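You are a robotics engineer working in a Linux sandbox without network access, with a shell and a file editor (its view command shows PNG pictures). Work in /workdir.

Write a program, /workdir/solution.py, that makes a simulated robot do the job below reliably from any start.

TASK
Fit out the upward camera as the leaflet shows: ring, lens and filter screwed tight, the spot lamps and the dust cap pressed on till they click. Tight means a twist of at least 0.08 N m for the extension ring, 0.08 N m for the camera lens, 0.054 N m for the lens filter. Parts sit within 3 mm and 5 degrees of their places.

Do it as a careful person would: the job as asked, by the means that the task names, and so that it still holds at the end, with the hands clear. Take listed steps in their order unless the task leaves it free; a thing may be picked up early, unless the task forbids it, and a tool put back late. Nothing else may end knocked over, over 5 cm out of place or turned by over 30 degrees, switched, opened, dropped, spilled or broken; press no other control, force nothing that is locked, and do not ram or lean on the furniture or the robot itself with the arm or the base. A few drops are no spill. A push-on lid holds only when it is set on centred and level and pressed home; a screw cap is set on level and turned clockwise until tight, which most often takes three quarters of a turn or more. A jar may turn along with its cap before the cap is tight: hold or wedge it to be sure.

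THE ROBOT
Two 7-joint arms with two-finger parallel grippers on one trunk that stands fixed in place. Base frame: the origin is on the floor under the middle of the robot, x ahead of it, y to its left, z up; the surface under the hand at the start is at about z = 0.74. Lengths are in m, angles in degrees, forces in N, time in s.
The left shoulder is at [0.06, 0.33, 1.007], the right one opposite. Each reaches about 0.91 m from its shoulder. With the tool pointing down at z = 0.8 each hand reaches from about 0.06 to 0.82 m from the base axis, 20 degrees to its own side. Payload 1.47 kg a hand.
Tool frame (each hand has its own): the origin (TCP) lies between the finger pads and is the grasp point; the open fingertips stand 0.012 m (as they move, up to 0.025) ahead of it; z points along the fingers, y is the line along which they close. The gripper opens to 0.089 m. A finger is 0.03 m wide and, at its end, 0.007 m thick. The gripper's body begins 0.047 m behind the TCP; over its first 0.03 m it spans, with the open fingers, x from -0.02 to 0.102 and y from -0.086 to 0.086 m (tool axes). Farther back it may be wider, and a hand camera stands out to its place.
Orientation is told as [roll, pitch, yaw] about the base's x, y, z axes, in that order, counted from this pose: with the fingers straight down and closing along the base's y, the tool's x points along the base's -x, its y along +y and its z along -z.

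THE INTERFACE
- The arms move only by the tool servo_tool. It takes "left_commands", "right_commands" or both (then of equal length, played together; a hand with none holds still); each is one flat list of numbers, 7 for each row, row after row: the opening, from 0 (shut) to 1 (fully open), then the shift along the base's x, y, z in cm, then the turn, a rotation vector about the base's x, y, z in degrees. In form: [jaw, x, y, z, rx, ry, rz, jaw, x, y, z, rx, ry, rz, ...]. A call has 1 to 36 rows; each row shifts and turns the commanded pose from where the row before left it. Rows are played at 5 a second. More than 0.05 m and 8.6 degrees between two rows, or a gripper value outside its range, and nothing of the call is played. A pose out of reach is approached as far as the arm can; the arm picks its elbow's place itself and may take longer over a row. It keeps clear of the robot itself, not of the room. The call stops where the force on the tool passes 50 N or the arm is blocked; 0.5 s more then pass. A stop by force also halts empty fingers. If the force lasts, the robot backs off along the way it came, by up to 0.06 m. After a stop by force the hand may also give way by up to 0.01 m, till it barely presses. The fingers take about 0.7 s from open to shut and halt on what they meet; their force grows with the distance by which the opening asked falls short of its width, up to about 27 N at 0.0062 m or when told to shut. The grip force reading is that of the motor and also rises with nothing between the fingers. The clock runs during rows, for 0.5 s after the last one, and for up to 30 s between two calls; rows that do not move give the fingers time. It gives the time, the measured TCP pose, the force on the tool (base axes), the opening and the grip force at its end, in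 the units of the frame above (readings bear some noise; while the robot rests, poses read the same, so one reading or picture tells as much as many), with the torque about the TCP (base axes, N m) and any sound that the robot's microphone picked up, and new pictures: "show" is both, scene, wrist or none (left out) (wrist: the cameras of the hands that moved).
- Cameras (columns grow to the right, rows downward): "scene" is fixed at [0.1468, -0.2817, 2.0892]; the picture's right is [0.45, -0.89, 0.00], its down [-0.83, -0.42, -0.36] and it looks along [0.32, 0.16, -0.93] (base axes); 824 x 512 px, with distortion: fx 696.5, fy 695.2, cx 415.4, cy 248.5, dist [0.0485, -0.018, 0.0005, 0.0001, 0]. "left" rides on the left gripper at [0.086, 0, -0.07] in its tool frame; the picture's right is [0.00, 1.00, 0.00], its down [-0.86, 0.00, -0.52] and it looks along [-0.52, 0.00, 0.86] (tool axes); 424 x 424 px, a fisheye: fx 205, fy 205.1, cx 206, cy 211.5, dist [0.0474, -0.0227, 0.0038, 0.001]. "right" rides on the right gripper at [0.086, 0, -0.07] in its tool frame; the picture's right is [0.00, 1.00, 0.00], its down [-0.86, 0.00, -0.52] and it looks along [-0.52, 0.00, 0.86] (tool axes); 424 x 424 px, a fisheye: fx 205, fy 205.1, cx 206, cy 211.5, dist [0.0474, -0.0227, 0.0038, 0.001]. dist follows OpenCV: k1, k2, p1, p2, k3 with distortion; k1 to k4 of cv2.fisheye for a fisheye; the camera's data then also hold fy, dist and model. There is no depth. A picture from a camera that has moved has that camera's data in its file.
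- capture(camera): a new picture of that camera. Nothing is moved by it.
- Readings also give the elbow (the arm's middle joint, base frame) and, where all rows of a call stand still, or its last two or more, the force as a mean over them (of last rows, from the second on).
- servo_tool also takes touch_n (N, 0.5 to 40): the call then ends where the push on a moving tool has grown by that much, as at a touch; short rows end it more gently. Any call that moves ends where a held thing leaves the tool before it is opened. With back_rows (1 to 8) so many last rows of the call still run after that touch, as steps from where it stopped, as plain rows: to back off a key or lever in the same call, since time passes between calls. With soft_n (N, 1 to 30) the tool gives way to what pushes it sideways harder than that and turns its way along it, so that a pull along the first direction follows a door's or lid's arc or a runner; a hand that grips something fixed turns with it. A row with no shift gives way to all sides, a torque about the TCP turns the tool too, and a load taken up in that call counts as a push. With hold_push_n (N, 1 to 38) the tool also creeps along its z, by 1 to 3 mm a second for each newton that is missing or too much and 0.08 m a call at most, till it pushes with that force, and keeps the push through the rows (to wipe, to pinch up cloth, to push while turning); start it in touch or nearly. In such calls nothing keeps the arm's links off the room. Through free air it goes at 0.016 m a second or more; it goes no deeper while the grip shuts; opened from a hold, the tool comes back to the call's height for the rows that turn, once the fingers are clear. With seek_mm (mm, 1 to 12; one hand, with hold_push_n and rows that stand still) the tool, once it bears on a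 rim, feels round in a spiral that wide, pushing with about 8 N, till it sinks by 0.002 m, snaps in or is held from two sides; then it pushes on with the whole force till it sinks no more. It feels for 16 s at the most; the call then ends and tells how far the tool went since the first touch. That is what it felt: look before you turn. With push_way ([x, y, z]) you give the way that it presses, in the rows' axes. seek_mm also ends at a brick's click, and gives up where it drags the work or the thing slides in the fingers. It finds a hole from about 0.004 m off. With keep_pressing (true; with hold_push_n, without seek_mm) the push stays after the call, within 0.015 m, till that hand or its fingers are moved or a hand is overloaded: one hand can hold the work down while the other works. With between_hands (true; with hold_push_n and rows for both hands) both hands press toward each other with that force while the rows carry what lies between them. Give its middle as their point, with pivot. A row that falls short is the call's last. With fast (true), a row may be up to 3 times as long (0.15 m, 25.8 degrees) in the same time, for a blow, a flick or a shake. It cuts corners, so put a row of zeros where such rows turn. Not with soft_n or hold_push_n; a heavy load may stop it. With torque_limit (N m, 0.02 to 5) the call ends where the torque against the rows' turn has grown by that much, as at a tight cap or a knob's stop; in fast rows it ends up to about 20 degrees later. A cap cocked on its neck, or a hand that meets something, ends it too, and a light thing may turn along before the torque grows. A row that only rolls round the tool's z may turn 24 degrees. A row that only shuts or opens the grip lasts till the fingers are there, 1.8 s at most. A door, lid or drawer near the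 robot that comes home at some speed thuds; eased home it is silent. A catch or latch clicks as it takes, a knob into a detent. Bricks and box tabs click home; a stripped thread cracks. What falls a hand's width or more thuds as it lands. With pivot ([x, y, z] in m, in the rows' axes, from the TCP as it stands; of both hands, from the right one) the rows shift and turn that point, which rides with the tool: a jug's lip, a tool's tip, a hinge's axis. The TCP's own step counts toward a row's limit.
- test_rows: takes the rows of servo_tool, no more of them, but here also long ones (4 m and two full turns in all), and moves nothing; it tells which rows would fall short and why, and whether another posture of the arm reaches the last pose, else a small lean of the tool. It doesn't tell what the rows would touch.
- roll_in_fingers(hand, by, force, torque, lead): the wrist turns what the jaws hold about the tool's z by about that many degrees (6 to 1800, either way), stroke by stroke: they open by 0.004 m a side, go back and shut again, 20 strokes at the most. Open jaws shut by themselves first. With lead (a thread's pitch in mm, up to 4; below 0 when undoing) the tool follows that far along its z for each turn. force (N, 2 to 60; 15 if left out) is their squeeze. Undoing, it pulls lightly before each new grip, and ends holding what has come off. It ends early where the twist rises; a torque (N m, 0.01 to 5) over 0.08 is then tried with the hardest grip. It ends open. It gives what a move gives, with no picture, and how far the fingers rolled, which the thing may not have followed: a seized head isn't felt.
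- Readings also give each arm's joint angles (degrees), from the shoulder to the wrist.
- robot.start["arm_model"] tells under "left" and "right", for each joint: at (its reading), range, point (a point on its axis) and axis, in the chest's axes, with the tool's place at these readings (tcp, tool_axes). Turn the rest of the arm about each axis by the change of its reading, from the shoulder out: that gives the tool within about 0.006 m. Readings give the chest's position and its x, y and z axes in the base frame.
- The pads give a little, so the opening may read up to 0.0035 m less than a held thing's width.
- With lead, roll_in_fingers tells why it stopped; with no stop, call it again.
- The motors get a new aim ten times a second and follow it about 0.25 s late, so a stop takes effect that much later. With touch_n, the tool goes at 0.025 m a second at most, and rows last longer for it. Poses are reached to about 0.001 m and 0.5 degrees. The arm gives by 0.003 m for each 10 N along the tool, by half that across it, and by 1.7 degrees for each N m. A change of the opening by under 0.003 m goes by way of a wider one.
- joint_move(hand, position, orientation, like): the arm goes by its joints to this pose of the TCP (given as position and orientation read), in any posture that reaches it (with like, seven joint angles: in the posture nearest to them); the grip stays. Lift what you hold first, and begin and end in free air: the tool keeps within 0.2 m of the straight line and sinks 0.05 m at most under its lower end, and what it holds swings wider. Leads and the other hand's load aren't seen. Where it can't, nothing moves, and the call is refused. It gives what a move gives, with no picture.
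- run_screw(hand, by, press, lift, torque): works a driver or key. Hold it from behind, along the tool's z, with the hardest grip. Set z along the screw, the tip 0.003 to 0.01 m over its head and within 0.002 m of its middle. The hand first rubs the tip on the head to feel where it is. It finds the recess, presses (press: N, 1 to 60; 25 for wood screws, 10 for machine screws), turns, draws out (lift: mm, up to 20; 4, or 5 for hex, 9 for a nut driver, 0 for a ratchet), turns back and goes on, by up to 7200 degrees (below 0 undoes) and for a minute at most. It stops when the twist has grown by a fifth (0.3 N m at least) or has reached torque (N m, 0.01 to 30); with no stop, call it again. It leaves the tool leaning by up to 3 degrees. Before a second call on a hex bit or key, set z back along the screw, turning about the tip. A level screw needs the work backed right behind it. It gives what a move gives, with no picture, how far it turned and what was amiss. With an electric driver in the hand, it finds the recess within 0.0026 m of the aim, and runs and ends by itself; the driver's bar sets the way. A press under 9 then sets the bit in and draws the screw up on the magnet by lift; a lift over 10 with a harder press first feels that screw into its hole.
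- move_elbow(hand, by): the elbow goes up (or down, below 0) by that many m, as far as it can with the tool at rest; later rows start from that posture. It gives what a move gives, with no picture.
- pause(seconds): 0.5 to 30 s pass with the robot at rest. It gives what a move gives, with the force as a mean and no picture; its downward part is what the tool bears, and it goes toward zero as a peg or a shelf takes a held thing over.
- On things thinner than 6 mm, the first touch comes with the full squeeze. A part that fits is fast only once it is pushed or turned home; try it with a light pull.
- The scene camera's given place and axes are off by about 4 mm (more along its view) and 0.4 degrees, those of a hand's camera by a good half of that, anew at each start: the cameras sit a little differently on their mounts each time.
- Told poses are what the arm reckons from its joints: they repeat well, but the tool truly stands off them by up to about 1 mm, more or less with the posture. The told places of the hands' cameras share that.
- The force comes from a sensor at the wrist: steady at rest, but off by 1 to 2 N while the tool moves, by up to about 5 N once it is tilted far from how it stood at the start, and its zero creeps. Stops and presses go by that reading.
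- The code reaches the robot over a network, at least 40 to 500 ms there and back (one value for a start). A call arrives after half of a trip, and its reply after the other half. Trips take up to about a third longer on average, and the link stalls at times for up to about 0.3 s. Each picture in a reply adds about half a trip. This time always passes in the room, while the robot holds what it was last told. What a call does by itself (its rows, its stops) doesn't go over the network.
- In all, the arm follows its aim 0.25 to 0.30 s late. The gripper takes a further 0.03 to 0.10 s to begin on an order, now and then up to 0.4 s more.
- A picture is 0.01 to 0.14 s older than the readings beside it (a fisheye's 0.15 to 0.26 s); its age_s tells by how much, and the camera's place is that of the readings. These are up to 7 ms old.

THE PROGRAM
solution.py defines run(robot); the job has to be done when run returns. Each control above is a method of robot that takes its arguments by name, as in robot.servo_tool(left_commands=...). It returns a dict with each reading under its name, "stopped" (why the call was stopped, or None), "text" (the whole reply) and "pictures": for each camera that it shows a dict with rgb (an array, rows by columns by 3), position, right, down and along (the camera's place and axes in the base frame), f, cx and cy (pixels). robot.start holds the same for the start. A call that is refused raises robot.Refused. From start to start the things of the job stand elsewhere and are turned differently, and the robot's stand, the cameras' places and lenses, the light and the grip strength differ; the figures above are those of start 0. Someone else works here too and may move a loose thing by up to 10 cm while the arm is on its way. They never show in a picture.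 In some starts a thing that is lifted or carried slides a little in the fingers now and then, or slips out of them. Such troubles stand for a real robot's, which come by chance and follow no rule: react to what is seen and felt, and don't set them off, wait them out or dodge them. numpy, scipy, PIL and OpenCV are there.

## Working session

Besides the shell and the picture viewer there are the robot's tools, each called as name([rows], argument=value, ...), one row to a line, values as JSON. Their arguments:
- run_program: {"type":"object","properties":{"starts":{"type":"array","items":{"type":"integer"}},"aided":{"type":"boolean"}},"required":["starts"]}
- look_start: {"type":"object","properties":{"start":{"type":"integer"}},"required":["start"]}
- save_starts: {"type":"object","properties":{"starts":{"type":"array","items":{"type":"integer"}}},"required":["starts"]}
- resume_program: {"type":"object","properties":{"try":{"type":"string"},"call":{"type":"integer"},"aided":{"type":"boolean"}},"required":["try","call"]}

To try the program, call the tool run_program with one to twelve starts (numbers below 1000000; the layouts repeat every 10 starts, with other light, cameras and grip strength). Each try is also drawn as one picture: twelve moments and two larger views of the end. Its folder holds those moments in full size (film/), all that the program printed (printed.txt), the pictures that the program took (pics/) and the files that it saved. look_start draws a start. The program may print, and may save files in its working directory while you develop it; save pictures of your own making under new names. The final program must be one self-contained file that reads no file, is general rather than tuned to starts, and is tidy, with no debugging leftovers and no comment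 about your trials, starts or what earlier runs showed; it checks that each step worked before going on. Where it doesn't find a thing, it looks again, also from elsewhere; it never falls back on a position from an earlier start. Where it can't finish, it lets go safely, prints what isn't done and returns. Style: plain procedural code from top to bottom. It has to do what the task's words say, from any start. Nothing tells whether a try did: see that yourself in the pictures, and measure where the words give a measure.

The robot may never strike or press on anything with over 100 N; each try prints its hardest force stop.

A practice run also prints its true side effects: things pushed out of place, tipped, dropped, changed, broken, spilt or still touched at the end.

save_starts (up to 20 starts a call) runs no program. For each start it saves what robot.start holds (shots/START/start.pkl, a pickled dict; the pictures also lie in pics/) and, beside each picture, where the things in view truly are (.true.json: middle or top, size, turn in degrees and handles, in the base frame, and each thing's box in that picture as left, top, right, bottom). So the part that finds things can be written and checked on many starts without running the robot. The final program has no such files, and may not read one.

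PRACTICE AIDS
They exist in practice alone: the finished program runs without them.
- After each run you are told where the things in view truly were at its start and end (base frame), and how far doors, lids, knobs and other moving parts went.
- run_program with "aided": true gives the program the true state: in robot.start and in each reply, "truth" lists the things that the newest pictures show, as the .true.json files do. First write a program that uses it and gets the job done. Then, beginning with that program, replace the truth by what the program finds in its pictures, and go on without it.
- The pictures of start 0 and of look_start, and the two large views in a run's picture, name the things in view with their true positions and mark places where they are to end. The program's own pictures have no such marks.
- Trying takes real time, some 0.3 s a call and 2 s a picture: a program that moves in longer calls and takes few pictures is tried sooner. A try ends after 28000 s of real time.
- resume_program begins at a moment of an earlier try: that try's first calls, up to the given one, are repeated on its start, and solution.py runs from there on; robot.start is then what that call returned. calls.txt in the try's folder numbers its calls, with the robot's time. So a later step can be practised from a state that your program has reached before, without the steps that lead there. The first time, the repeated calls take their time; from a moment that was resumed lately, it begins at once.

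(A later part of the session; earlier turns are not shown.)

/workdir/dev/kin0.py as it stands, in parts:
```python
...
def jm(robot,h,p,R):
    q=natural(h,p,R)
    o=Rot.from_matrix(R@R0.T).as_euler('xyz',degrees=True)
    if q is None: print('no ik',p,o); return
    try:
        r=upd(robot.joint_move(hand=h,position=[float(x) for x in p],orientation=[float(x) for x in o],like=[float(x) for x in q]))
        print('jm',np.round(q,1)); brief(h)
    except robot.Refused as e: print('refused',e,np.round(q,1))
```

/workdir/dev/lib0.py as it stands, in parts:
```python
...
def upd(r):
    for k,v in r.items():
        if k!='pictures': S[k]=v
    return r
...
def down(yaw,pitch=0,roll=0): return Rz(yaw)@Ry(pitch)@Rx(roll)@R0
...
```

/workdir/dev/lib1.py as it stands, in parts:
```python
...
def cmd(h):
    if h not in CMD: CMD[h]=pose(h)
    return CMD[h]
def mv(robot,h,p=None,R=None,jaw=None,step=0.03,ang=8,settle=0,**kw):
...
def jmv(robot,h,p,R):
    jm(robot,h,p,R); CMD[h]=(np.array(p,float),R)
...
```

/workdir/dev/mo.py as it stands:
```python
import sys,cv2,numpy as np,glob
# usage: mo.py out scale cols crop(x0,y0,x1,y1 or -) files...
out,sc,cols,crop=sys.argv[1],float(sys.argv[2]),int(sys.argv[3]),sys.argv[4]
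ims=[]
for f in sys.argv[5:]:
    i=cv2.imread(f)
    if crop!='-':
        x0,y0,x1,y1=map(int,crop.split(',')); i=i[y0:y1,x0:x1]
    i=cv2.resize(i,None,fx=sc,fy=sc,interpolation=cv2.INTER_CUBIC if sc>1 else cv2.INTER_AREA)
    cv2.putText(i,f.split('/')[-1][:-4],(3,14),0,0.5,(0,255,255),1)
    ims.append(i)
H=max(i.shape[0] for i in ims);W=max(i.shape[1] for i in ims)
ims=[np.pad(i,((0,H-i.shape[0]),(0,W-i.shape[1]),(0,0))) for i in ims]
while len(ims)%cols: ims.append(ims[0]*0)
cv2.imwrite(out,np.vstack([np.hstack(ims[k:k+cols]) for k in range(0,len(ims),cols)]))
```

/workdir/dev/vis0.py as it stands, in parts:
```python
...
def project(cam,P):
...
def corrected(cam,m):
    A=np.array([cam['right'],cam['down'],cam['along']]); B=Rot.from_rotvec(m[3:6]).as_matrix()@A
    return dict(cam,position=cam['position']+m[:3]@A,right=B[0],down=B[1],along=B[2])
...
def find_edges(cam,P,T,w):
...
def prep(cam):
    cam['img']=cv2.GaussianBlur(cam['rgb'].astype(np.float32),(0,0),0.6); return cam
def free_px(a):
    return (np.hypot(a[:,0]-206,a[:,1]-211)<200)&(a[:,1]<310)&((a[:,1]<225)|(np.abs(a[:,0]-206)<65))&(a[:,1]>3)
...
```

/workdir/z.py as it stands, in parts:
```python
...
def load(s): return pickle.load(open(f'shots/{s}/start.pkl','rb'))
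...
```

```bash
cd /workdir; D=$(ls -d runs/* | tail -1); grep -v -e '^jm' -e '>> \[\]' $D/printed.txt | cut -c1-125 | head -48
```

```text
   TRUE [0.645, 0.088, 0.821] -90.0 0 [0.814, 0.827]
   TRUE [0.641, 0.09, 0.821] -90.0 0 [0.815, 0.828]
touch t 386.3 [0.6218, 0.0386, 0.8301] [-0.1, 29.9, -179.9] F [0.0, -0.3, -0.5] T [-0.07, 0.14, 0.06] w 0.024 27.9
   >> ["stopped in row 17 (right hand): the force on the tool changed by as much as was asked; the commanded pose now lies on
   TRUE [0.64, 0.09, 0.808] -90.0 0 [0.802, 0.814]
open t 387.8 [0.6223, 0.0391, 0.8298] [-0.1, 29.8, -179.9] F [0.3, 0.3, 0.1] T [-0.03, 0.06, 0.01] w 0.0305 0.0
out t 389.7 [0.5775, 0.04, 0.9081] [-0.1, 29.9, -179.9] F [0.6, 0.5, -0.1] T [-0.06, 0.07, -0.01] w 0.0305 0.0
   TRUE [0.64, 0.09, 0.808] -90.0 0 [0.802, 0.814]
 t 392.8 [0.3501, -0.5004, 0.9998] [-0.1, 0.2, 179.9] F [0.5, -0.2, 0.4] T [0.03, 0.08, 0.0] w 0.0305 0.1
 t 397.2 [0.7151, 0.188, 0.8811] [0.0, 0.1, 180.0] F [0.3, 0.8, 0.4] T [-0.11, 0.03, 0.0] w 0.0396 0.2
   TRUE [0.642, 0.142, 0.862] 78.0 0 [0.839, 0.886]
touch t 409.3 [0.6408, 0.1416, 0.8554] [-0.1, 0.1, 179.9] F [0.5, 0.6, 0.5] T [-0.09, 0.04, 0.0] w 0.0221 28.0
   >> ["stopped in row 11 (left hand): the force on the tool changed by as much as was asked; the commanded pose now lies on 
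   TRUE [0.643, 0.141, 0.837] 78.0 0 [0.814, 0.861]
press t 410.8 [0.6408, 0.1415, 0.8554] [-0.1, 0.1, 179.9] F [0.0, 0.6, 2.4] T [-0.06, 0.05, 0.0] w 0.0221 28.4
press t 412.1 [0.6408, 0.1415, 0.8554] [-0.1, 0.1, 179.9] F [-0.6, 0.9, 4.1] T [-0.06, 0.07, 0.0] w 0.0221 27.9
press t 413.4 [0.6408, 0.1416, 0.8554] [0.0, 0.3, 179.9] F [0.2, 0.3, 4.8] T [-0.1, 0.02, 0.0] w 0.0221 27.7
press t 414.7 [0.6409, 0.1415, 0.8554] [-0.1, 0.2, 179.9] F [-2.0, 1.5, 7.1] T [-0.06, 0.11, 0.0] w 0.0221 28.1
press t 416.0 [0.6409, 0.1415, 0.8554] [0.0, 0.3, 179.9] F [-1.2, 1.0, 7.6] T [-0.11, 0.08, 0.0] w 0.0221 27.9
press t 417.3 [0.641, 0.1415, 0.8554] [0.0, 0.3, 179.9] F [-1.8, 1.3, 9.1] T [-0.11, 0.11, 0.0] w 0.0221 27.7
press t 418.6 [0.6412, 0.1415, 0.8554] [0.0, 0.3, 179.9] F [-2.4, 1.5, 10.7] T [-0.1, 0.13, -0.01] w 0.0221 27.3
press t 419.9 [0.6411, 0.1417, 0.8554] [0.0, 0.3, 179.9] F [-3.2, 1.7, 12.2] T [-0.08, 0.15, 0.0] w 0.0221 27.4
press t 421.2 [0.6413, 0.1417, 0.8554] [0.0, 0.3, 179.9] F [-4.0, 2.0, 13.5] T [-0.09, 0.17, 0.0] w 0.0221 27.9
press t 422.5 [0.6415, 0.1415, 0.8553] [0.0, 0.4, 179.9] F [-4.6, 2.0, 14.9] T [-0.05, 0.23, 0.0] w 0.0221 27.5
   TRUE [0.644, 0.141, 0.837] 78.0 0 [0.814, 0.861]
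pull t 424.0 [0.6416, 0.1415, 0.8553] [0.0, 0.6, 179.9] F [-1.5, 1.5, 12.6] T [-0.06, 0.09, 0.0] w 0.0221 27.8
pull t 425.3 [0.6416, 0.1415, 0.8554] [0.0, 0.6, 179.9] F [0.1, 1.1, 9.5] T [-0.1, 0.03, 0.0] w 0.0221 28.0
pull t 426.6 [0.6416, 0.1415, 0.8554] [0.0, 0.6, 179.9] F [0.8, 1.0, 8.1] T [-0.13, 0.0, 0.0] w 0.0221 27.7
pull t 427.9 [0.6415, 0.1415, 0.8554] [0.0, 0.6, 179.9] F [2.2, 0.4, 5.1] T [-0.13, -0.07, -0.01] w 0.0221 27.8
pull t 429.2 [0.6411, 0.1418, 0.8554] [0.0, 0.3, 179.9] F [1.2, 0.1, 3.0] T [-0.13, -0.01, -0.01] w 0.0221 27.9
pull t 430.5 [0.6406, 0.1421, 0.8554] [0.0, 0.2, 179.9] F [1.3, -0.2, 2.4] T [-0.14, 0.03, -0.01] w 0.0221 28.0
pull t 431.8 [0.6404, 0.142, 0.8556] [-0.2, 0.0, 179.9] F [-0.1, 1.1, 0.8] T [-0.11, 0.05, 0.0] w 0.0221 27.9
   TRUE [0.643, 0.142, 0.837] 78.0 0 [0.814, 0.861]
   TRUE [0.614, 0.148, 0.825] 77.0 90 [0.812, 0.838]
no ik [0.753, 0.084, 0.88] [  0.   0. 180.]
   TRUE [0.553, 0.147, 0.919] 90.0 90 [0.906, 0.931]
touch t 449.6 [0.5874, 0.1489, 0.8935] [1.9, 0.7, -179.9] F [0.1, 0.9, -0.2] T [-0.13, 0.0, -0.01] w 0.0077 27.3
   >> ['stops so far: 1, the hardest at 50 N']
   TRUE [0.553, 0.148, 0.878] 90.0 90 [0.865, 0.89]
seek t 470.4 [0.5856, 0.1455, 0.8391] [1.9, 1.2, 179.8] F [4.0, 2.6, 7.1] T [-0.01, -0.02, -0.06] w 0.0077 27.7
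   >> ['the left tool went since the first touch: [-0.0024, -0.0024, 0.0001]', 'stops so far: 1, the hardest at 50 N']
   TRUE [0.551, 0.145, 0.823] 90.0 91 [0.81, 0.836]
   TRUE [0.495, 0.151, 0.751] 80.0 90 [0.74, 0.762]
 t 477.6 [0.5428, 0.1901, 0.9206] [0.2, -0.2, 179.9] F [0.4, 0.8, -0.4] T [-0.13, 0.08, 0.0] w 0.0619 0.0
cap t 481.8 [0.5432, 0.1896, 0.7661] [0.0, 0.1, 179.9] F [0.0, 0.9, 0.2] T [-0.13, 0.0, -0.01] w 0.0437 27.2
   TRUE [0.64, 0.09, 0.883] -126.0 0 [0.876, 0.889]
touch t 491.8 [0.6405, 0.09, 0.8934] [0.0, 0.1, 179.9] F [0.2, 1.0, 0.8] T [-0.13, 0.03, -0.01] w 0.0437 27.5
   >> ['stops so far: 2, the hardest at 72 N', "stopped in row 12 (left hand): the force on the tool changed by as much as wa
```

```bash
cd /workdir; cat > dev/e8.py <<'E'
def brief(h,tag=''): pass
def run(robot):
    upd(robot.start); out=[]
    def shot(h):
        r=robot.capture(camera=h); out.append((h,dict(S),r['pictures'][h],r['truth']))
    sc=robot.start['pictures']['scene']; c=sc['position']+sc['along']*(0.74-sc['position'][2])/sc['along'][2]
    def park(h):
        s=1 if h=='left' else -1
        jmv(robot,h,[0.2,s*0.6,1.1],down(180+s*60))
    for h in ('left','right'):
        mv(robot,h,[*cmd(h)[0][:2],1.12]); park(h)
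    shot('scene')
    for h in ('left','right'):
        s=1 if h=='left' else -1
        for y in c[1]+s*np.array([0.3,0,-0.3]):
            if y*s<0: continue
            for x in (0.48,0.70):
                az=np.degrees(np.arctan2(y-s*0.33,x-0.06)); R=down(180+az,31)
                jmv(robot,h,np.array([x,y,1.17])-R@[0.086,0,-0.07],R); shot(h)
        park(h)
    pickle.dump(out,open('survey.pkl','wb'))
E
cat dev/vis0.py dev/lib0.py dev/kin0.py dev/lib1.py dev/e8.py | sed "s/print('jm',np.round(q,1)); //" > solution.py
```

```text
(no output)
```

run_program(starts=[20,21,22,23,24,25,26,27,28,29,31,16], aided=true)

```text
start 20: the program ran to its end; ended at 26 s after 19 calls; force stops 0; side effects: none; picture: runs/010_start20/film.png
truly, at the start (base frame, m): lamp frame middle [0.462, -0.18, 0.746], turned -20.0 degrees; extension ring middle [0.742, -0.029, 0.749], turned -44.0 degrees; camera lens middle [0.689, 0.286, 0.764], turned 95.0 degrees; lens filter middle [0.6, -0.071, 0.747], turned -26.0 degrees; spot lamp middle [0.707, 0.101, 0.763], turned -127.0 degrees; spot lamp middle [0.609, -0.128, 0.763], turned -30.0 degrees; spot lamp middle [0.608, -0.267, 0.763], turned 162.0 degrees; spot lamp middle [0.885, -0.24, 0.763], turned -51.0 degrees; dust cap middle [0.436, 0.166, 0.746], turned 111.0 degrees; lamp holder middle [0.73, -0.2, 0.748], turned -90.0 degrees
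truly, at the end (base frame, m): lamp frame middle [0.462, -0.18, 0.746], turned -20.0 degrees; extension ring middle [0.742, -0.029, 0.749], turned -44.0 degrees; camera lens middle [0.689, 0.286, 0.764], turned 95.0 degrees; lens filter middle [0.6, -0.071, 0.747], turned -26.0 degrees; spot lamp middle [0.707, 0.101, 0.763], turned -127.0 degrees; spot lamp middle [0.609, -0.128, 0.763], turned -30.0 degrees; spot lamp middle [0.608, -0.267, 0.763], turned 162.0 degrees; spot lamp middle [0.885, -0.24, 0.763], turned -51.0 degrees; dust cap middle [0.436, 0.166, 0.746], turned 111.0 degrees

start 21: the program ran to its end; ended at 26 s after 19 calls; force stops 0; side effects: none; picture: runs/010_start21/film.png
truly, at the start (base frame, m): lamp frame middle [0.705, 0.318, 0.746], turned 9.0 degrees; extension ring middle [0.711, -0.209, 0.749], turned 107.0 degrees; camera lens middle [0.635, -0.242, 0.764], turned 127.0 degrees; lens filter middle [0.566, 0.009, 0.747], turned 143.0 degrees; spot lamp middle [0.693, -0.105, 0.763], turned -86.0 degrees; spot lamp middle [0.713, 0.13, 0.763], turned -51.0 degrees; spot lamp middle [0.68, 0.191, 0.763], turned 77.0 degrees; spot lamp middle [0.561, 0.112, 0.763], turned 54.0 degrees; dust cap middle [0.726, -0.39, 0.746], turned -1.0 degrees; leaflet middle [0.416, -0.018, 0.873], turned 88.0 degrees; black antistatic tote middle [0.39, -0.42, 0.767], turned 87.0 degrees; lamp holder middle [0.57, 0.25, 0.748], turned 90.0 degrees; price list book middle [0.39, 0.43, 0.748], turned 94.0 degrees
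truly, at the end (base frame, m): lamp frame middle [0.705, 0.318, 0.746], turned 9.0 degrees; extension ring middle [0.711, -0.209, 0.749], turned 107.0 degrees; camera lens middle [0.635, -0.242, 0.764], turned 127.0 degrees; lens filter middle [0.566, 0.009, 0.747], turned 143.0 degrees; spot lamp middle [0.693, -0.105, 0.763], turned -86.0 degrees; spot lamp middle [0.713, 0.13, 0.763], turned -51.0 degrees; spot lamp middle [0.68, 0.191, 0.763], turned 77.0 degrees; spot lamp middle [0.561, 0.112, 0.763], turned 54.0 degrees; dust cap middle [0.726, -0.39, 0.746], turned -1.0 degrees; black antistatic tote middle [0.39, -0.42, 0.767], turned 87.0 degrees; price list book middle [0.39, 0.43, 0.748], turned 94.0 degrees

start 22: the program ran to its end; ended at 30 s after 19 calls; force stops 0; side effects: none; picture: runs/010_start22/film.png
truly, at the start (base frame, m): lamp frame middle [0.616, -0.308, 0.746], turned -178.0 degrees; extension ring middle [0.679, 0.122, 0.749], turned 92.0 degrees; camera lens middle [0.673, 0.264, 0.764], turned 58.0 degrees; lens filter middle [0.62, 0.132, 0.747], turned -74.0 degrees; spot lamp middle [0.749, 0.067, 0.763], turned 153.0 degrees; spot lamp middle [0.714, -0.271, 0.763], turned -116.0 degrees; spot lamp middle [0.669, -0.118, 0.763], turned -92.0 degrees; spot lamp middle [0.807, -0.031, 0.763], turned -147.0 degrees; dust cap middle [0.753, 0.138, 0.746], turned -49.0 degrees
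truly, at the end (base frame, m): lamp frame middle [0.616, -0.308, 0.746], turned -178.0 degrees; extension ring middle [0.679, 0.122, 0.749], turned 92.0 degrees; camera lens middle [0.673, 0.264, 0.764], turned 58.0 degrees; lens filter middle [0.62, 0.132, 0.747], turned -74.0 degrees; spot lamp middle [0.749, 0.067, 0.763], turned 153.0 degrees; spot lamp middle [0.714, -0.271, 0.763], turned -116.0 degrees; spot lamp middle [0.669, -0.118, 0.763], turned -92.0 degrees; spot lamp middle [0.807, -0.031, 0.763], turned -147.0 degrees; dust cap middle [0.753, 0.138, 0.746], turned -49.0 degrees

start 23: the program ran to its end; ended at 27 s after 19 calls; force stops 0; side effects: none; picture: runs/010_start23/film.png
truly, at the start (base frame, m): lamp frame middle [0.48, -0.533, 0.746], turned -7.0 degrees; extension ring middle [0.449, -0.404, 0.749], turned -88.0 degrees; camera lens middle [0.55, -0.088, 0.764], turned -67.0 degrees; lens filter middle [0.694, -0.358, 0.747], turned 56.0 degrees; spot lamp middle [0.583, -0.678, 0.763], turned 119.0 degrees; spot lamp middle [0.696, -0.665, 0.751], turned -86.0 degrees; spot lamp middle [0.65, -0.519, 0.751], turned -75.0 degrees; spot lamp middle [0.665, -0.728, 0.763], turned -107.0 degrees; dust cap middle [0.687, -0.048, 0.746], turned 109.0 degrees
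truly, at the end (base frame, m): lamp frame middle [0.48, -0.533, 0.746], turned -7.0 degrees; extension ring middle [0.449, -0.404, 0.749], turned -88.0 degrees; camera lens middle [0.55, -0.088, 0.764], turned -67.0 degrees; lens filter middle [0.694, -0.358, 0.747], turned 56.0 degrees; spot lamp middle [0.583, -0.678, 0.763], turned 119.0 degrees; spot lamp middle [0.696, -0.665, 0.751], turned -86.0 degrees; spot lamp middle [0.65, -0.519, 0.751], turned -75.0 degrees; spot lamp middle [0.665, -0.728, 0.763], turned -107.0 degrees; dust cap middle [0.687, -0.048, 0.746], turned 109.0 degrees

start 24: the program ran to its end; ended at 30 s after 19 calls; force stops 0; side effects: none; picture: runs/010_start24/film.png
truly, at the start (base frame, m): lamp frame middle [0.539, -0.153, 0.746], turned -102.0 degrees; extension ring middle [0.637, 0.336, 0.749], turned 177.0 degrees; camera lens middle [0.62, 0.267, 0.764], turned -138.0 degrees; lens filter middle [0.757, 0.268, 0.747], turned 36.0 degrees; spot lamp middle [0.753, 0.084, 0.763], turned 41.0 degrees; spot lamp middle [0.715, 0.187, 0.763], turned 76.0 degrees; spot lamp middle [0.724, -0.2, 0.763], turned -95.0 degrees; spot lamp middle [0.713, -0.02, 0.763], turned 35.0 degrees; dust cap middle [0.543, 0.19, 0.746], turned -126.0 degrees; lamp holder middle [0.78, -0.15, 0.748], turned -90.0 degrees
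truly, at the end (base frame, m): lamp frame middle [0.539, -0.153, 0.746], turned -102.0 degrees; extension ring middle [0.637, 0.336, 0.749], turned 177.0 degrees; camera lens middle [0.62, 0.267, 0.764], turned -138.0 degrees; lens filter middle [0.757, 0.268, 0.747], turned 36.0 degrees; spot lamp middle [0.753, 0.084, 0.763], turned 41.0 degrees; spot lamp middle [0.715, 0.187, 0.763], turned 76.0 degrees; spot lamp middle [0.724, -0.2, 0.763], turned -95.0 degrees; spot lamp middle [0.713, -0.02, 0.763], turned 35.0 degrees; dust cap middle [0.543, 0.19, 0.746], turned -126.0 degrees

start 25: the program ran to its end; ended at 32 s after 19 calls; force stops 0; side effects: none; picture: runs/010_start25/film.png
truly, at the start (base frame, m): lamp frame middle [0.511, -0.122, 0.746], turned 175.0 degrees; extension ring middle [0.719, 0.168, 0.749], turned 71.0 degrees; camera lens middle [0.642, 0.181, 0.764], turned 113.0 degrees; lens filter middle [0.519, 0.162, 0.747], turned 153.0 degrees; spot lamp middle [0.541, 0.027, 0.771], turned 154.0 degrees; spot lamp middle [0.753, -0.018, 0.763], turned 105.0 degrees; spot lamp middle [0.635, -0.212, 0.751], turned -84.0 degrees; spot lamp middle [0.656, -0.282, 0.763], turned 53.0 degrees; dust cap middle [0.388, 0.166, 0.746], turned 168.0 degrees
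truly, at the end (base frame, m): lamp frame middle [0.511, -0.122, 0.746], turned 175.0 degrees; extension ring middle [0.719, 0.168, 0.749], turned 71.0 degrees; camera lens middle [0.642, 0.181, 0.764], turned 113.0 degrees; lens filter middle [0.519, 0.162, 0.747], turned 153.0 degrees; spot lamp middle [0.541, 0.027, 0.771], turned 154.0 degrees; spot lamp middle [0.753, -0.018, 0.763], turned 105.0 degrees; spot lamp middle [0.635, -0.212, 0.751], turned -84.0 degrees; spot lamp middle [0.656, -0.282, 0.763], turned 53.0 degrees; dust cap middle [0.388, 0.166, 0.746], turned 168.0 degrees

start 26: the program ran to its end; ended at 34 s after 19 calls; force stops 0; side effects: none; picture: runs/010_start26/film.png
truly, at the start (base frame, m): lamp frame middle [0.486, -0.167, 0.746], turned 63.0 degrees; extension ring middle [0.598, 0.342, 0.749], turned -15.0 degrees; camera lens middle [0.67, 0.308, 0.764], turned 7.0 degrees; lens filter middle [0.712, 0.218, 0.747], turned -122.0 degrees; spot lamp middle [0.757, -0.159, 0.751], turned -106.0 degrees; spot lamp middle [0.724, -0.047, 0.763], turned 62.0 degrees; spot lamp middle [0.629, -0.326, 0.763], turned -143.0 degrees; spot lamp middle [0.7, 0.088, 0.763], turned -127.0 degrees; dust cap middle [0.565, 0.164, 0.746], turned 159.0 degrees; lamp holder middle [0.701, -0.167, 0.748], turned -92.0 degrees
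truly, at the end (base frame, m): lamp frame middle [0.486, -0.167, 0.746], turned 63.0 degrees; extension ring middle [0.598, 0.342, 0.749], turned -15.0 degrees; camera lens middle [0.67, 0.308, 0.764], turned 7.0 degrees; lens filter middle [0.712, 0.218, 0.747], turned -122.0 degrees; spot lamp middle [0.757, -0.159, 0.751], turned -106.0 degrees; spot lamp middle [0.724, -0.047, 0.763], turned 62.0 degrees; spot lamp middle [0.629, -0.326, 0.763], turned -143.0 degrees; spot lamp middle [0.7, 0.088, 0.763], turned -127.0 degrees; dust cap middle [0.565, 0.164, 0.746], turned 159.0 degrees

start 27: the program ran to its end; ended at 33 s after 19 calls; force stops 0; side effects: none; picture: runs/010_start27/film.png
truly, at the start (base frame, m): lamp frame middle [0.504, -0.218, 0.746], turned 2.0 degrees; extension ring middle [0.657, 0.181, 0.749], turned -65.0 degrees; camera lens middle [0.6, 0.256, 0.764], turned -18.0 degrees; lens filter middle [0.728, 0.028, 0.747], turned -118.0 degrees; spot lamp middle [0.492, 0.12, 0.763], turned -47.0 degrees; spot lamp middle [0.676, -0.319, 0.763], turned 178.0 degrees; spot lamp middle [0.661, -0.089, 0.763], turned -124.0 degrees; spot lamp middle [0.649, -0.189, 0.763], turned -100.0 degrees; dust cap middle [0.441, 0.056, 0.746], turned 98.0 degrees
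truly, at the end (base frame, m): lamp frame middle [0.504, -0.218, 0.746], turned 2.0 degrees; extension ring middle [0.657, 0.181, 0.749], turned -65.0 degrees; camera lens middle [0.6, 0.256, 0.764], turned -18.0 degrees; lens filter middle [0.728, 0.028, 0.747], turned -118.0 degrees; spot lamp middle [0.492, 0.12, 0.763], turned -47.0 degrees; spot lamp middle [0.676, -0.319, 0.763], turned 178.0 degrees; spot lamp middle [0.661, -0.089, 0.763], turned -124.0 degrees; spot lamp middle [0.649, -0.189, 0.763], turned -100.0 degrees; dust cap middle [0.441, 0.056, 0.746], turned 98.0 degrees

start 28: the program ran to its end; ended at 32 s after 19 calls; force stops 0; side effects: none; picture: runs/010_start28/film.png
truly, at the start (base frame, m): lamp frame middle [0.538, -0.253, 0.746], turned -74.0 degrees; extension ring middle [0.68, 0.13, 0.749], turned 88.0 degrees; camera lens middle [0.641, 0.201, 0.764], turned 170.0 degrees; lens filter middle [0.721, 0.061, 0.747], turned 176.0 degrees; spot lamp middle [0.732, 0.177, 0.763], turned 144.0 degrees; spot lamp middle [0.581, -0.088, 0.763], turned -14.0 degrees; spot lamp middle [0.662, -0.129, 0.763], turned 157.0 degrees; spot lamp middle [0.516, -0.092, 0.763], turned -114.0 degrees; dust cap middle [0.529, 0.227, 0.746], turned 43.0 degrees; lamp holder middle [0.73, -0.2, 0.748], turned -90.0 degrees
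truly, at the end (base frame, m): lamp frame middle [0.538, -0.253, 0.746], turned -74.0 degrees; extension ring middle [0.68, 0.13, 0.749], turned 88.0 degrees; camera lens middle [0.641, 0.201, 0.764], turned 170.0 degrees; lens filter middle [0.721, 0.061, 0.747], turned 176.0 degrees; spot lamp middle [0.732, 0.177, 0.763], turned 144.0 degrees; spot lamp middle [0.581, -0.088, 0.763], turned -14.0 degrees; spot lamp middle [0.662, -0.129, 0.763], turned 157.0 degrees; spot lamp middle [0.516, -0.092, 0.763], turned -114.0 degrees; dust cap middle [0.529, 0.227, 0.746], turned 43.0 degrees

start 29: the program ran to its end; ended at 33 s after 19 calls; force stops 0; side effects: none; picture: runs/010_start29/film.png
truly, at the start (base frame, m): lamp frame middle [0.403, -0.221, 0.746], turned 95.0 degrees; extension ring middle [0.648, 0.277, 0.749], turned -149.0 degrees; camera lens middle [0.668, 0.058, 0.764], turned 133.0 degrees; lens filter middle [0.742, 0.125, 0.747], turned -178.0 degrees; spot lamp middle [0.686, -0.161, 0.763], turned 87.0 degrees; spot lamp middle [0.761, -0.437, 0.763], turned -24.0 degrees; spot lamp middle [0.638, -0.271, 0.763], turned -54.0 degrees; spot lamp middle [0.664, -0.053, 0.763], turned 36.0 degrees; dust cap middle [0.547, 0.171, 0.746], turned 54.0 degrees
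truly, at the end (base frame, m): lamp frame middle [0.403, -0.221, 0.746], turned 95.0 degrees; extension ring middle [0.648, 0.277, 0.749], turned -149.0 degrees; camera lens middle [0.668, 0.058, 0.764], turned 133.0 degrees; lens filter middle [0.742, 0.125, 0.747], turned -178.0 degrees; spot lamp middle [0.686, -0.161, 0.763], turned 87.0 degrees; spot lamp middle [0.761, -0.437, 0.763], turned -24.0 degrees; spot lamp middle [0.638, -0.271, 0.763], turned -54.0 degrees; spot lamp middle [0.664, -0.053, 0.763], turned 36.0 degrees; dust cap middle [0.547, 0.171, 0.746], turned 54.0 degrees

start 31: the program ran to its end; ended at 29 s after 19 calls; force stops 0; side effects: none; picture: runs/010_start31/film.png
truly, at the start (base frame, m): lamp frame middle [0.705, 0.318, 0.746], turned 9.0 degrees; extension ring middle [0.711, -0.209, 0.749], turned 107.0 degrees; camera lens middle [0.635, -0.242, 0.764], turned 127.0 degrees; lens filter middle [0.566, 0.009, 0.747], turned 143.0 degrees; spot lamp middle [0.693, -0.105, 0.763], turned -86.0 degrees; spot lamp middle [0.713, 0.13, 0.763], turned -51.0 degrees; spot lamp middle [0.68, 0.191, 0.763], turned 77.0 degrees; spot lamp middle [0.561, 0.112, 0.763], turned 54.0 degrees; dust cap middle [0.726, -0.39, 0.746], turned -1.0 degrees; leaflet middle [0.416, -0.018, 0.873], turned 88.0 degrees; black antistatic tote middle [0.39, -0.42, 0.767], turned 87.0 degrees; lamp holder middle [0.57, 0.25, 0.748], turned 90.0 degrees; price list book middle [0.39, 0.43, 0.748], turned 94.0 degrees
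truly, at the end (base frame, m): lamp frame middle [0.705, 0.318, 0.746], turned 9.0 degrees; extension ring middle [0.711, -0.209, 0.749], turned 107.0 degrees; camera lens middle [0.635, -0.242, 0.764], turned 127.0 degrees; lens filter middle [0.566, 0.009, 0.747], turned 143.0 degrees; spot lamp middle [0.693, -0.105, 0.763], turned -86.0 degrees; spot lamp middle [0.713, 0.13, 0.763], turned -51.0 degrees; spot lamp middle [0.68, 0.191, 0.763], turned 77.0 degrees; spot lamp middle [0.561, 0.112, 0.763], turned 54.0 degrees; dust cap middle [0.726, -0.39, 0.746], turned -1.0 degrees; black antistatic tote middle [0.39, -0.42, 0.767], turned 87.0 degrees; price list book middle [0.39, 0.43, 0.748], turned 94.0 degrees

start 16: the program ran to its end; ended at 26 s after 19 calls; force stops 0; side effects: none; picture: runs/010_start16/film.png
truly, at the start (base frame, m): lamp frame middle [0.486, -0.167, 0.746], turned 63.0 degrees; extension ring middle [0.597, 0.342, 0.749], turned -15.0 degrees; camera lens middle [0.67, 0.308, 0.764], turned 7.0 degrees; lens filter middle [0.712, 0.218, 0.747], turned -122.0 degrees; spot lamp middle [0.757, -0.159, 0.751], turned -106.0 degrees; spot lamp middle [0.724, -0.047, 0.763], turned 62.0 degrees; spot lamp middle [0.629, -0.326, 0.763], turned -143.0 degrees; spot lamp middle [0.7, 0.089, 0.763], turned -127.0 degrees; dust cap middle [0.565, 0.164, 0.746], turned 159.0 degrees
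truly, at the end (base frame, m): lamp frame middle [0.486, -0.167, 0.746], turned 63.0 degrees; extension ring middle [0.597, 0.342, 0.749], turned -15.0 degrees; camera lens middle [0.67, 0.308, 0.764], turned 7.0 degrees; lens filter middle [0.712, 0.218, 0.747], turned -122.0 degrees; spot lamp middle [0.757, -0.159, 0.751], turned -106.0 degrees; spot lamp middle [0.724, -0.047, 0.763], turned 62.0 degrees; spot lamp middle [0.629, -0.326, 0.763], turned -143.0 degrees; spot lamp middle [0.7, 0.089, 0.763], turned -127.0 degrees; dust cap middle [0.565, 0.164, 0.746], turned 159.0 degrees
```

```bash
cd /workdir; D=$(ls -d runs/*start23); python3 dev/mo.py v/a.png 1.2 3 - $(ls $D/pics/*t.png | tail -6)
```

```text
(no output)
```

View /workdir/v/a.png

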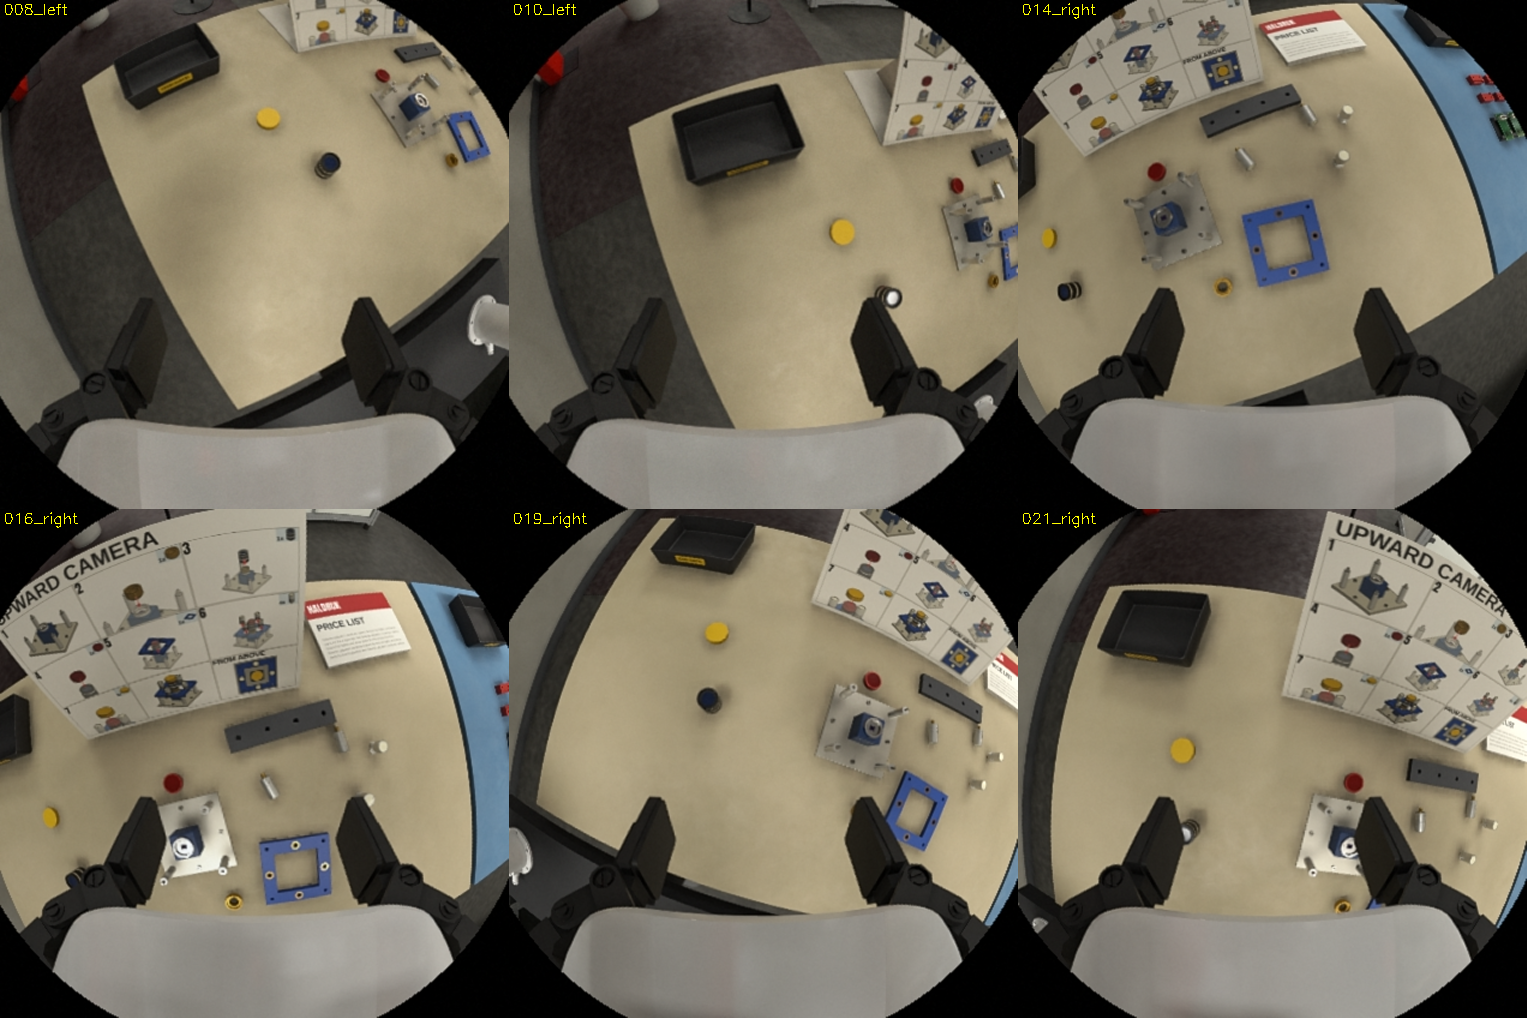

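```bash
cd /workdir; cat > dev/fing.py <<'E'
exec(open('dev/vis0.py').read())
np.set_printoptions(precision=4,suppress=True,linewidth=150)
R0=np.diag([-1.,1,-1])
V=pickle.load(open('runs/004_start4/views4.pkl','rb'))
M={'left':np.array([0.0016,-0.0007,-0.0034,-0.0019,-0.0044,-0.0035]),'right':np.array([0.002,0.0029,0.0017,0.0029,-0.0027,-0.0001])}
def tool(v):
    h=v[0]; return np.array(v[1][h+'_position']),Rot.from_euler('xyz',v[1][h+'_orientation'],degrees=True).as_matrix()@R0
A=[];B=[]
for v in V:
    p,R=tool(v); c=v[2]; A.append((c['position']-p)@R); B.append(np.array([c['right'],c['down'],c['along']])@R)
print(np.mean(A,0),np.std(A,0)); print(np.mean(B,0))
ims=[]
for v in [V[1],V[4],V[16],V[17]]:
    p,R=tool(v); c=prep(corrected(v[2],M[v[0]])); a=v[1][v[0]+'_grip_width']/2; t=0.012
    i=cv2.resize((255*(c['rgb'][:,:,::-1]/255)**0.6).astype(np.uint8),None,fx=4,fy=4,interpolation=cv2.INTER_CUBIC); u=np.linspace(0,1,8)[:,None]; out=[]
    for s in(1,-1):
        for e0,e1 in [((-.012,a,t),(.012,a,t)),((-.015,a,t-.003),(-.015,a,t-.033)),((.015,a+.002,t),(.015,a+.005,t)),((.015,a+.007,t-.003),(.015,a+.007,t-.011))]:
            e0=np.array(e0)*[1,s,1]; e1=np.array(e1)*[1,s,1]; P=(e0+u*(e1-e0))@R.T+p; T=np.tile((e1-e0)@R.T,(8,1))*s
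            q,n,ok,m=find_edges(c,P,T,3); d=((q-project(c,P))*n).sum(1); out.append([d[:4].mean(),d[4:].mean()])
            for x in project(c,P): cv2.circle(i,tuple(np.round((x+.5)*4-.5).astype(int).tolist()),1,(0,0,255),-1)
    print(v[0],np.round(out,2).ravel())
    ims.append(i[920:1400,380:1260])
cv2.imwrite('v/a.png',np.vstack([np.hstack(ims[:2]),np.hstack(ims[2:])]))
ims=[]
for s in (21,25):
  V=pickle.load(open(f'runs/010_start{s}/survey.pkl','rb')); row=[]
  for z in (0.752,0.787):
    X,Y=np.meshgrid(np.arange(1.05,0.25,-.002),np.arange(.6,-.6,-.002),indexing='ij'); P=np.stack([X,Y,0*X+z],-1); st=[]
    for v in V:
        c=v[2]; a=project(c,P).astype(np.float32); o=cv2.remap(c['rgb'][:,:,::-1].astype(np.float32),a[...,0],a[...,1],cv2.INTER_LINEAR,borderValue=(np.nan,)*3)
        if v[0]!='scene': o[~free_px(a.reshape(-1,2)).reshape(X.shape)]=np.nan
        st.append(o/np.nanmedian(o[100:300,150:450],(0,1))*[130,160,175])
    row.append(cv2.resize(np.nan_to_num(np.nanmedian(st,0)),None,fx=1.4,fy=1.4))
  ims.append(np.hstack(row))
cv2.imwrite('v/b.png',np.vstack(ims))
E
python3 dev/fing.py 2>&1 | grep -v -i warn
```

```text
  row.append(cv2.resize(np.nan_to_num(np.nanmedian(st,0)),None,fx=1.4,fy=1.4))
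[ 0.0856  0.0001 -0.0712] [0.0005 0.0004 0.0006]
[[-0.0015  1.      0.    ]
 [-0.8559 -0.0013 -0.5172]
 [-0.5172 -0.0008  0.8559]]
left [ 2.5   1.3  -1.33 -1.48  1.2   2.52 -1.63 -1.89  1.36  1.82 -0.23 -0.08  2.57  2.49 -0.38 -0.55]
left [ 1.63  1.53  0.16  0.19  0.15  0.83  0.5   0.25  2.05  1.6  -0.54  0.05 -0.98 -1.65  0.03 -0.17]
right [ 1.19  1.38 -0.35 -0.19  1.73  1.6  -1.04 -1.24  1.89  1.79 -1.48 -1.7   1.55  1.13 -2.11 -2.26]
right [ 0.69  1.25  0.5   0.73  2.75  2.74  0.3   0.13  1.04  2.07 -1.13 -1.08  2.68  2.48 -1.16 -1.32]
```

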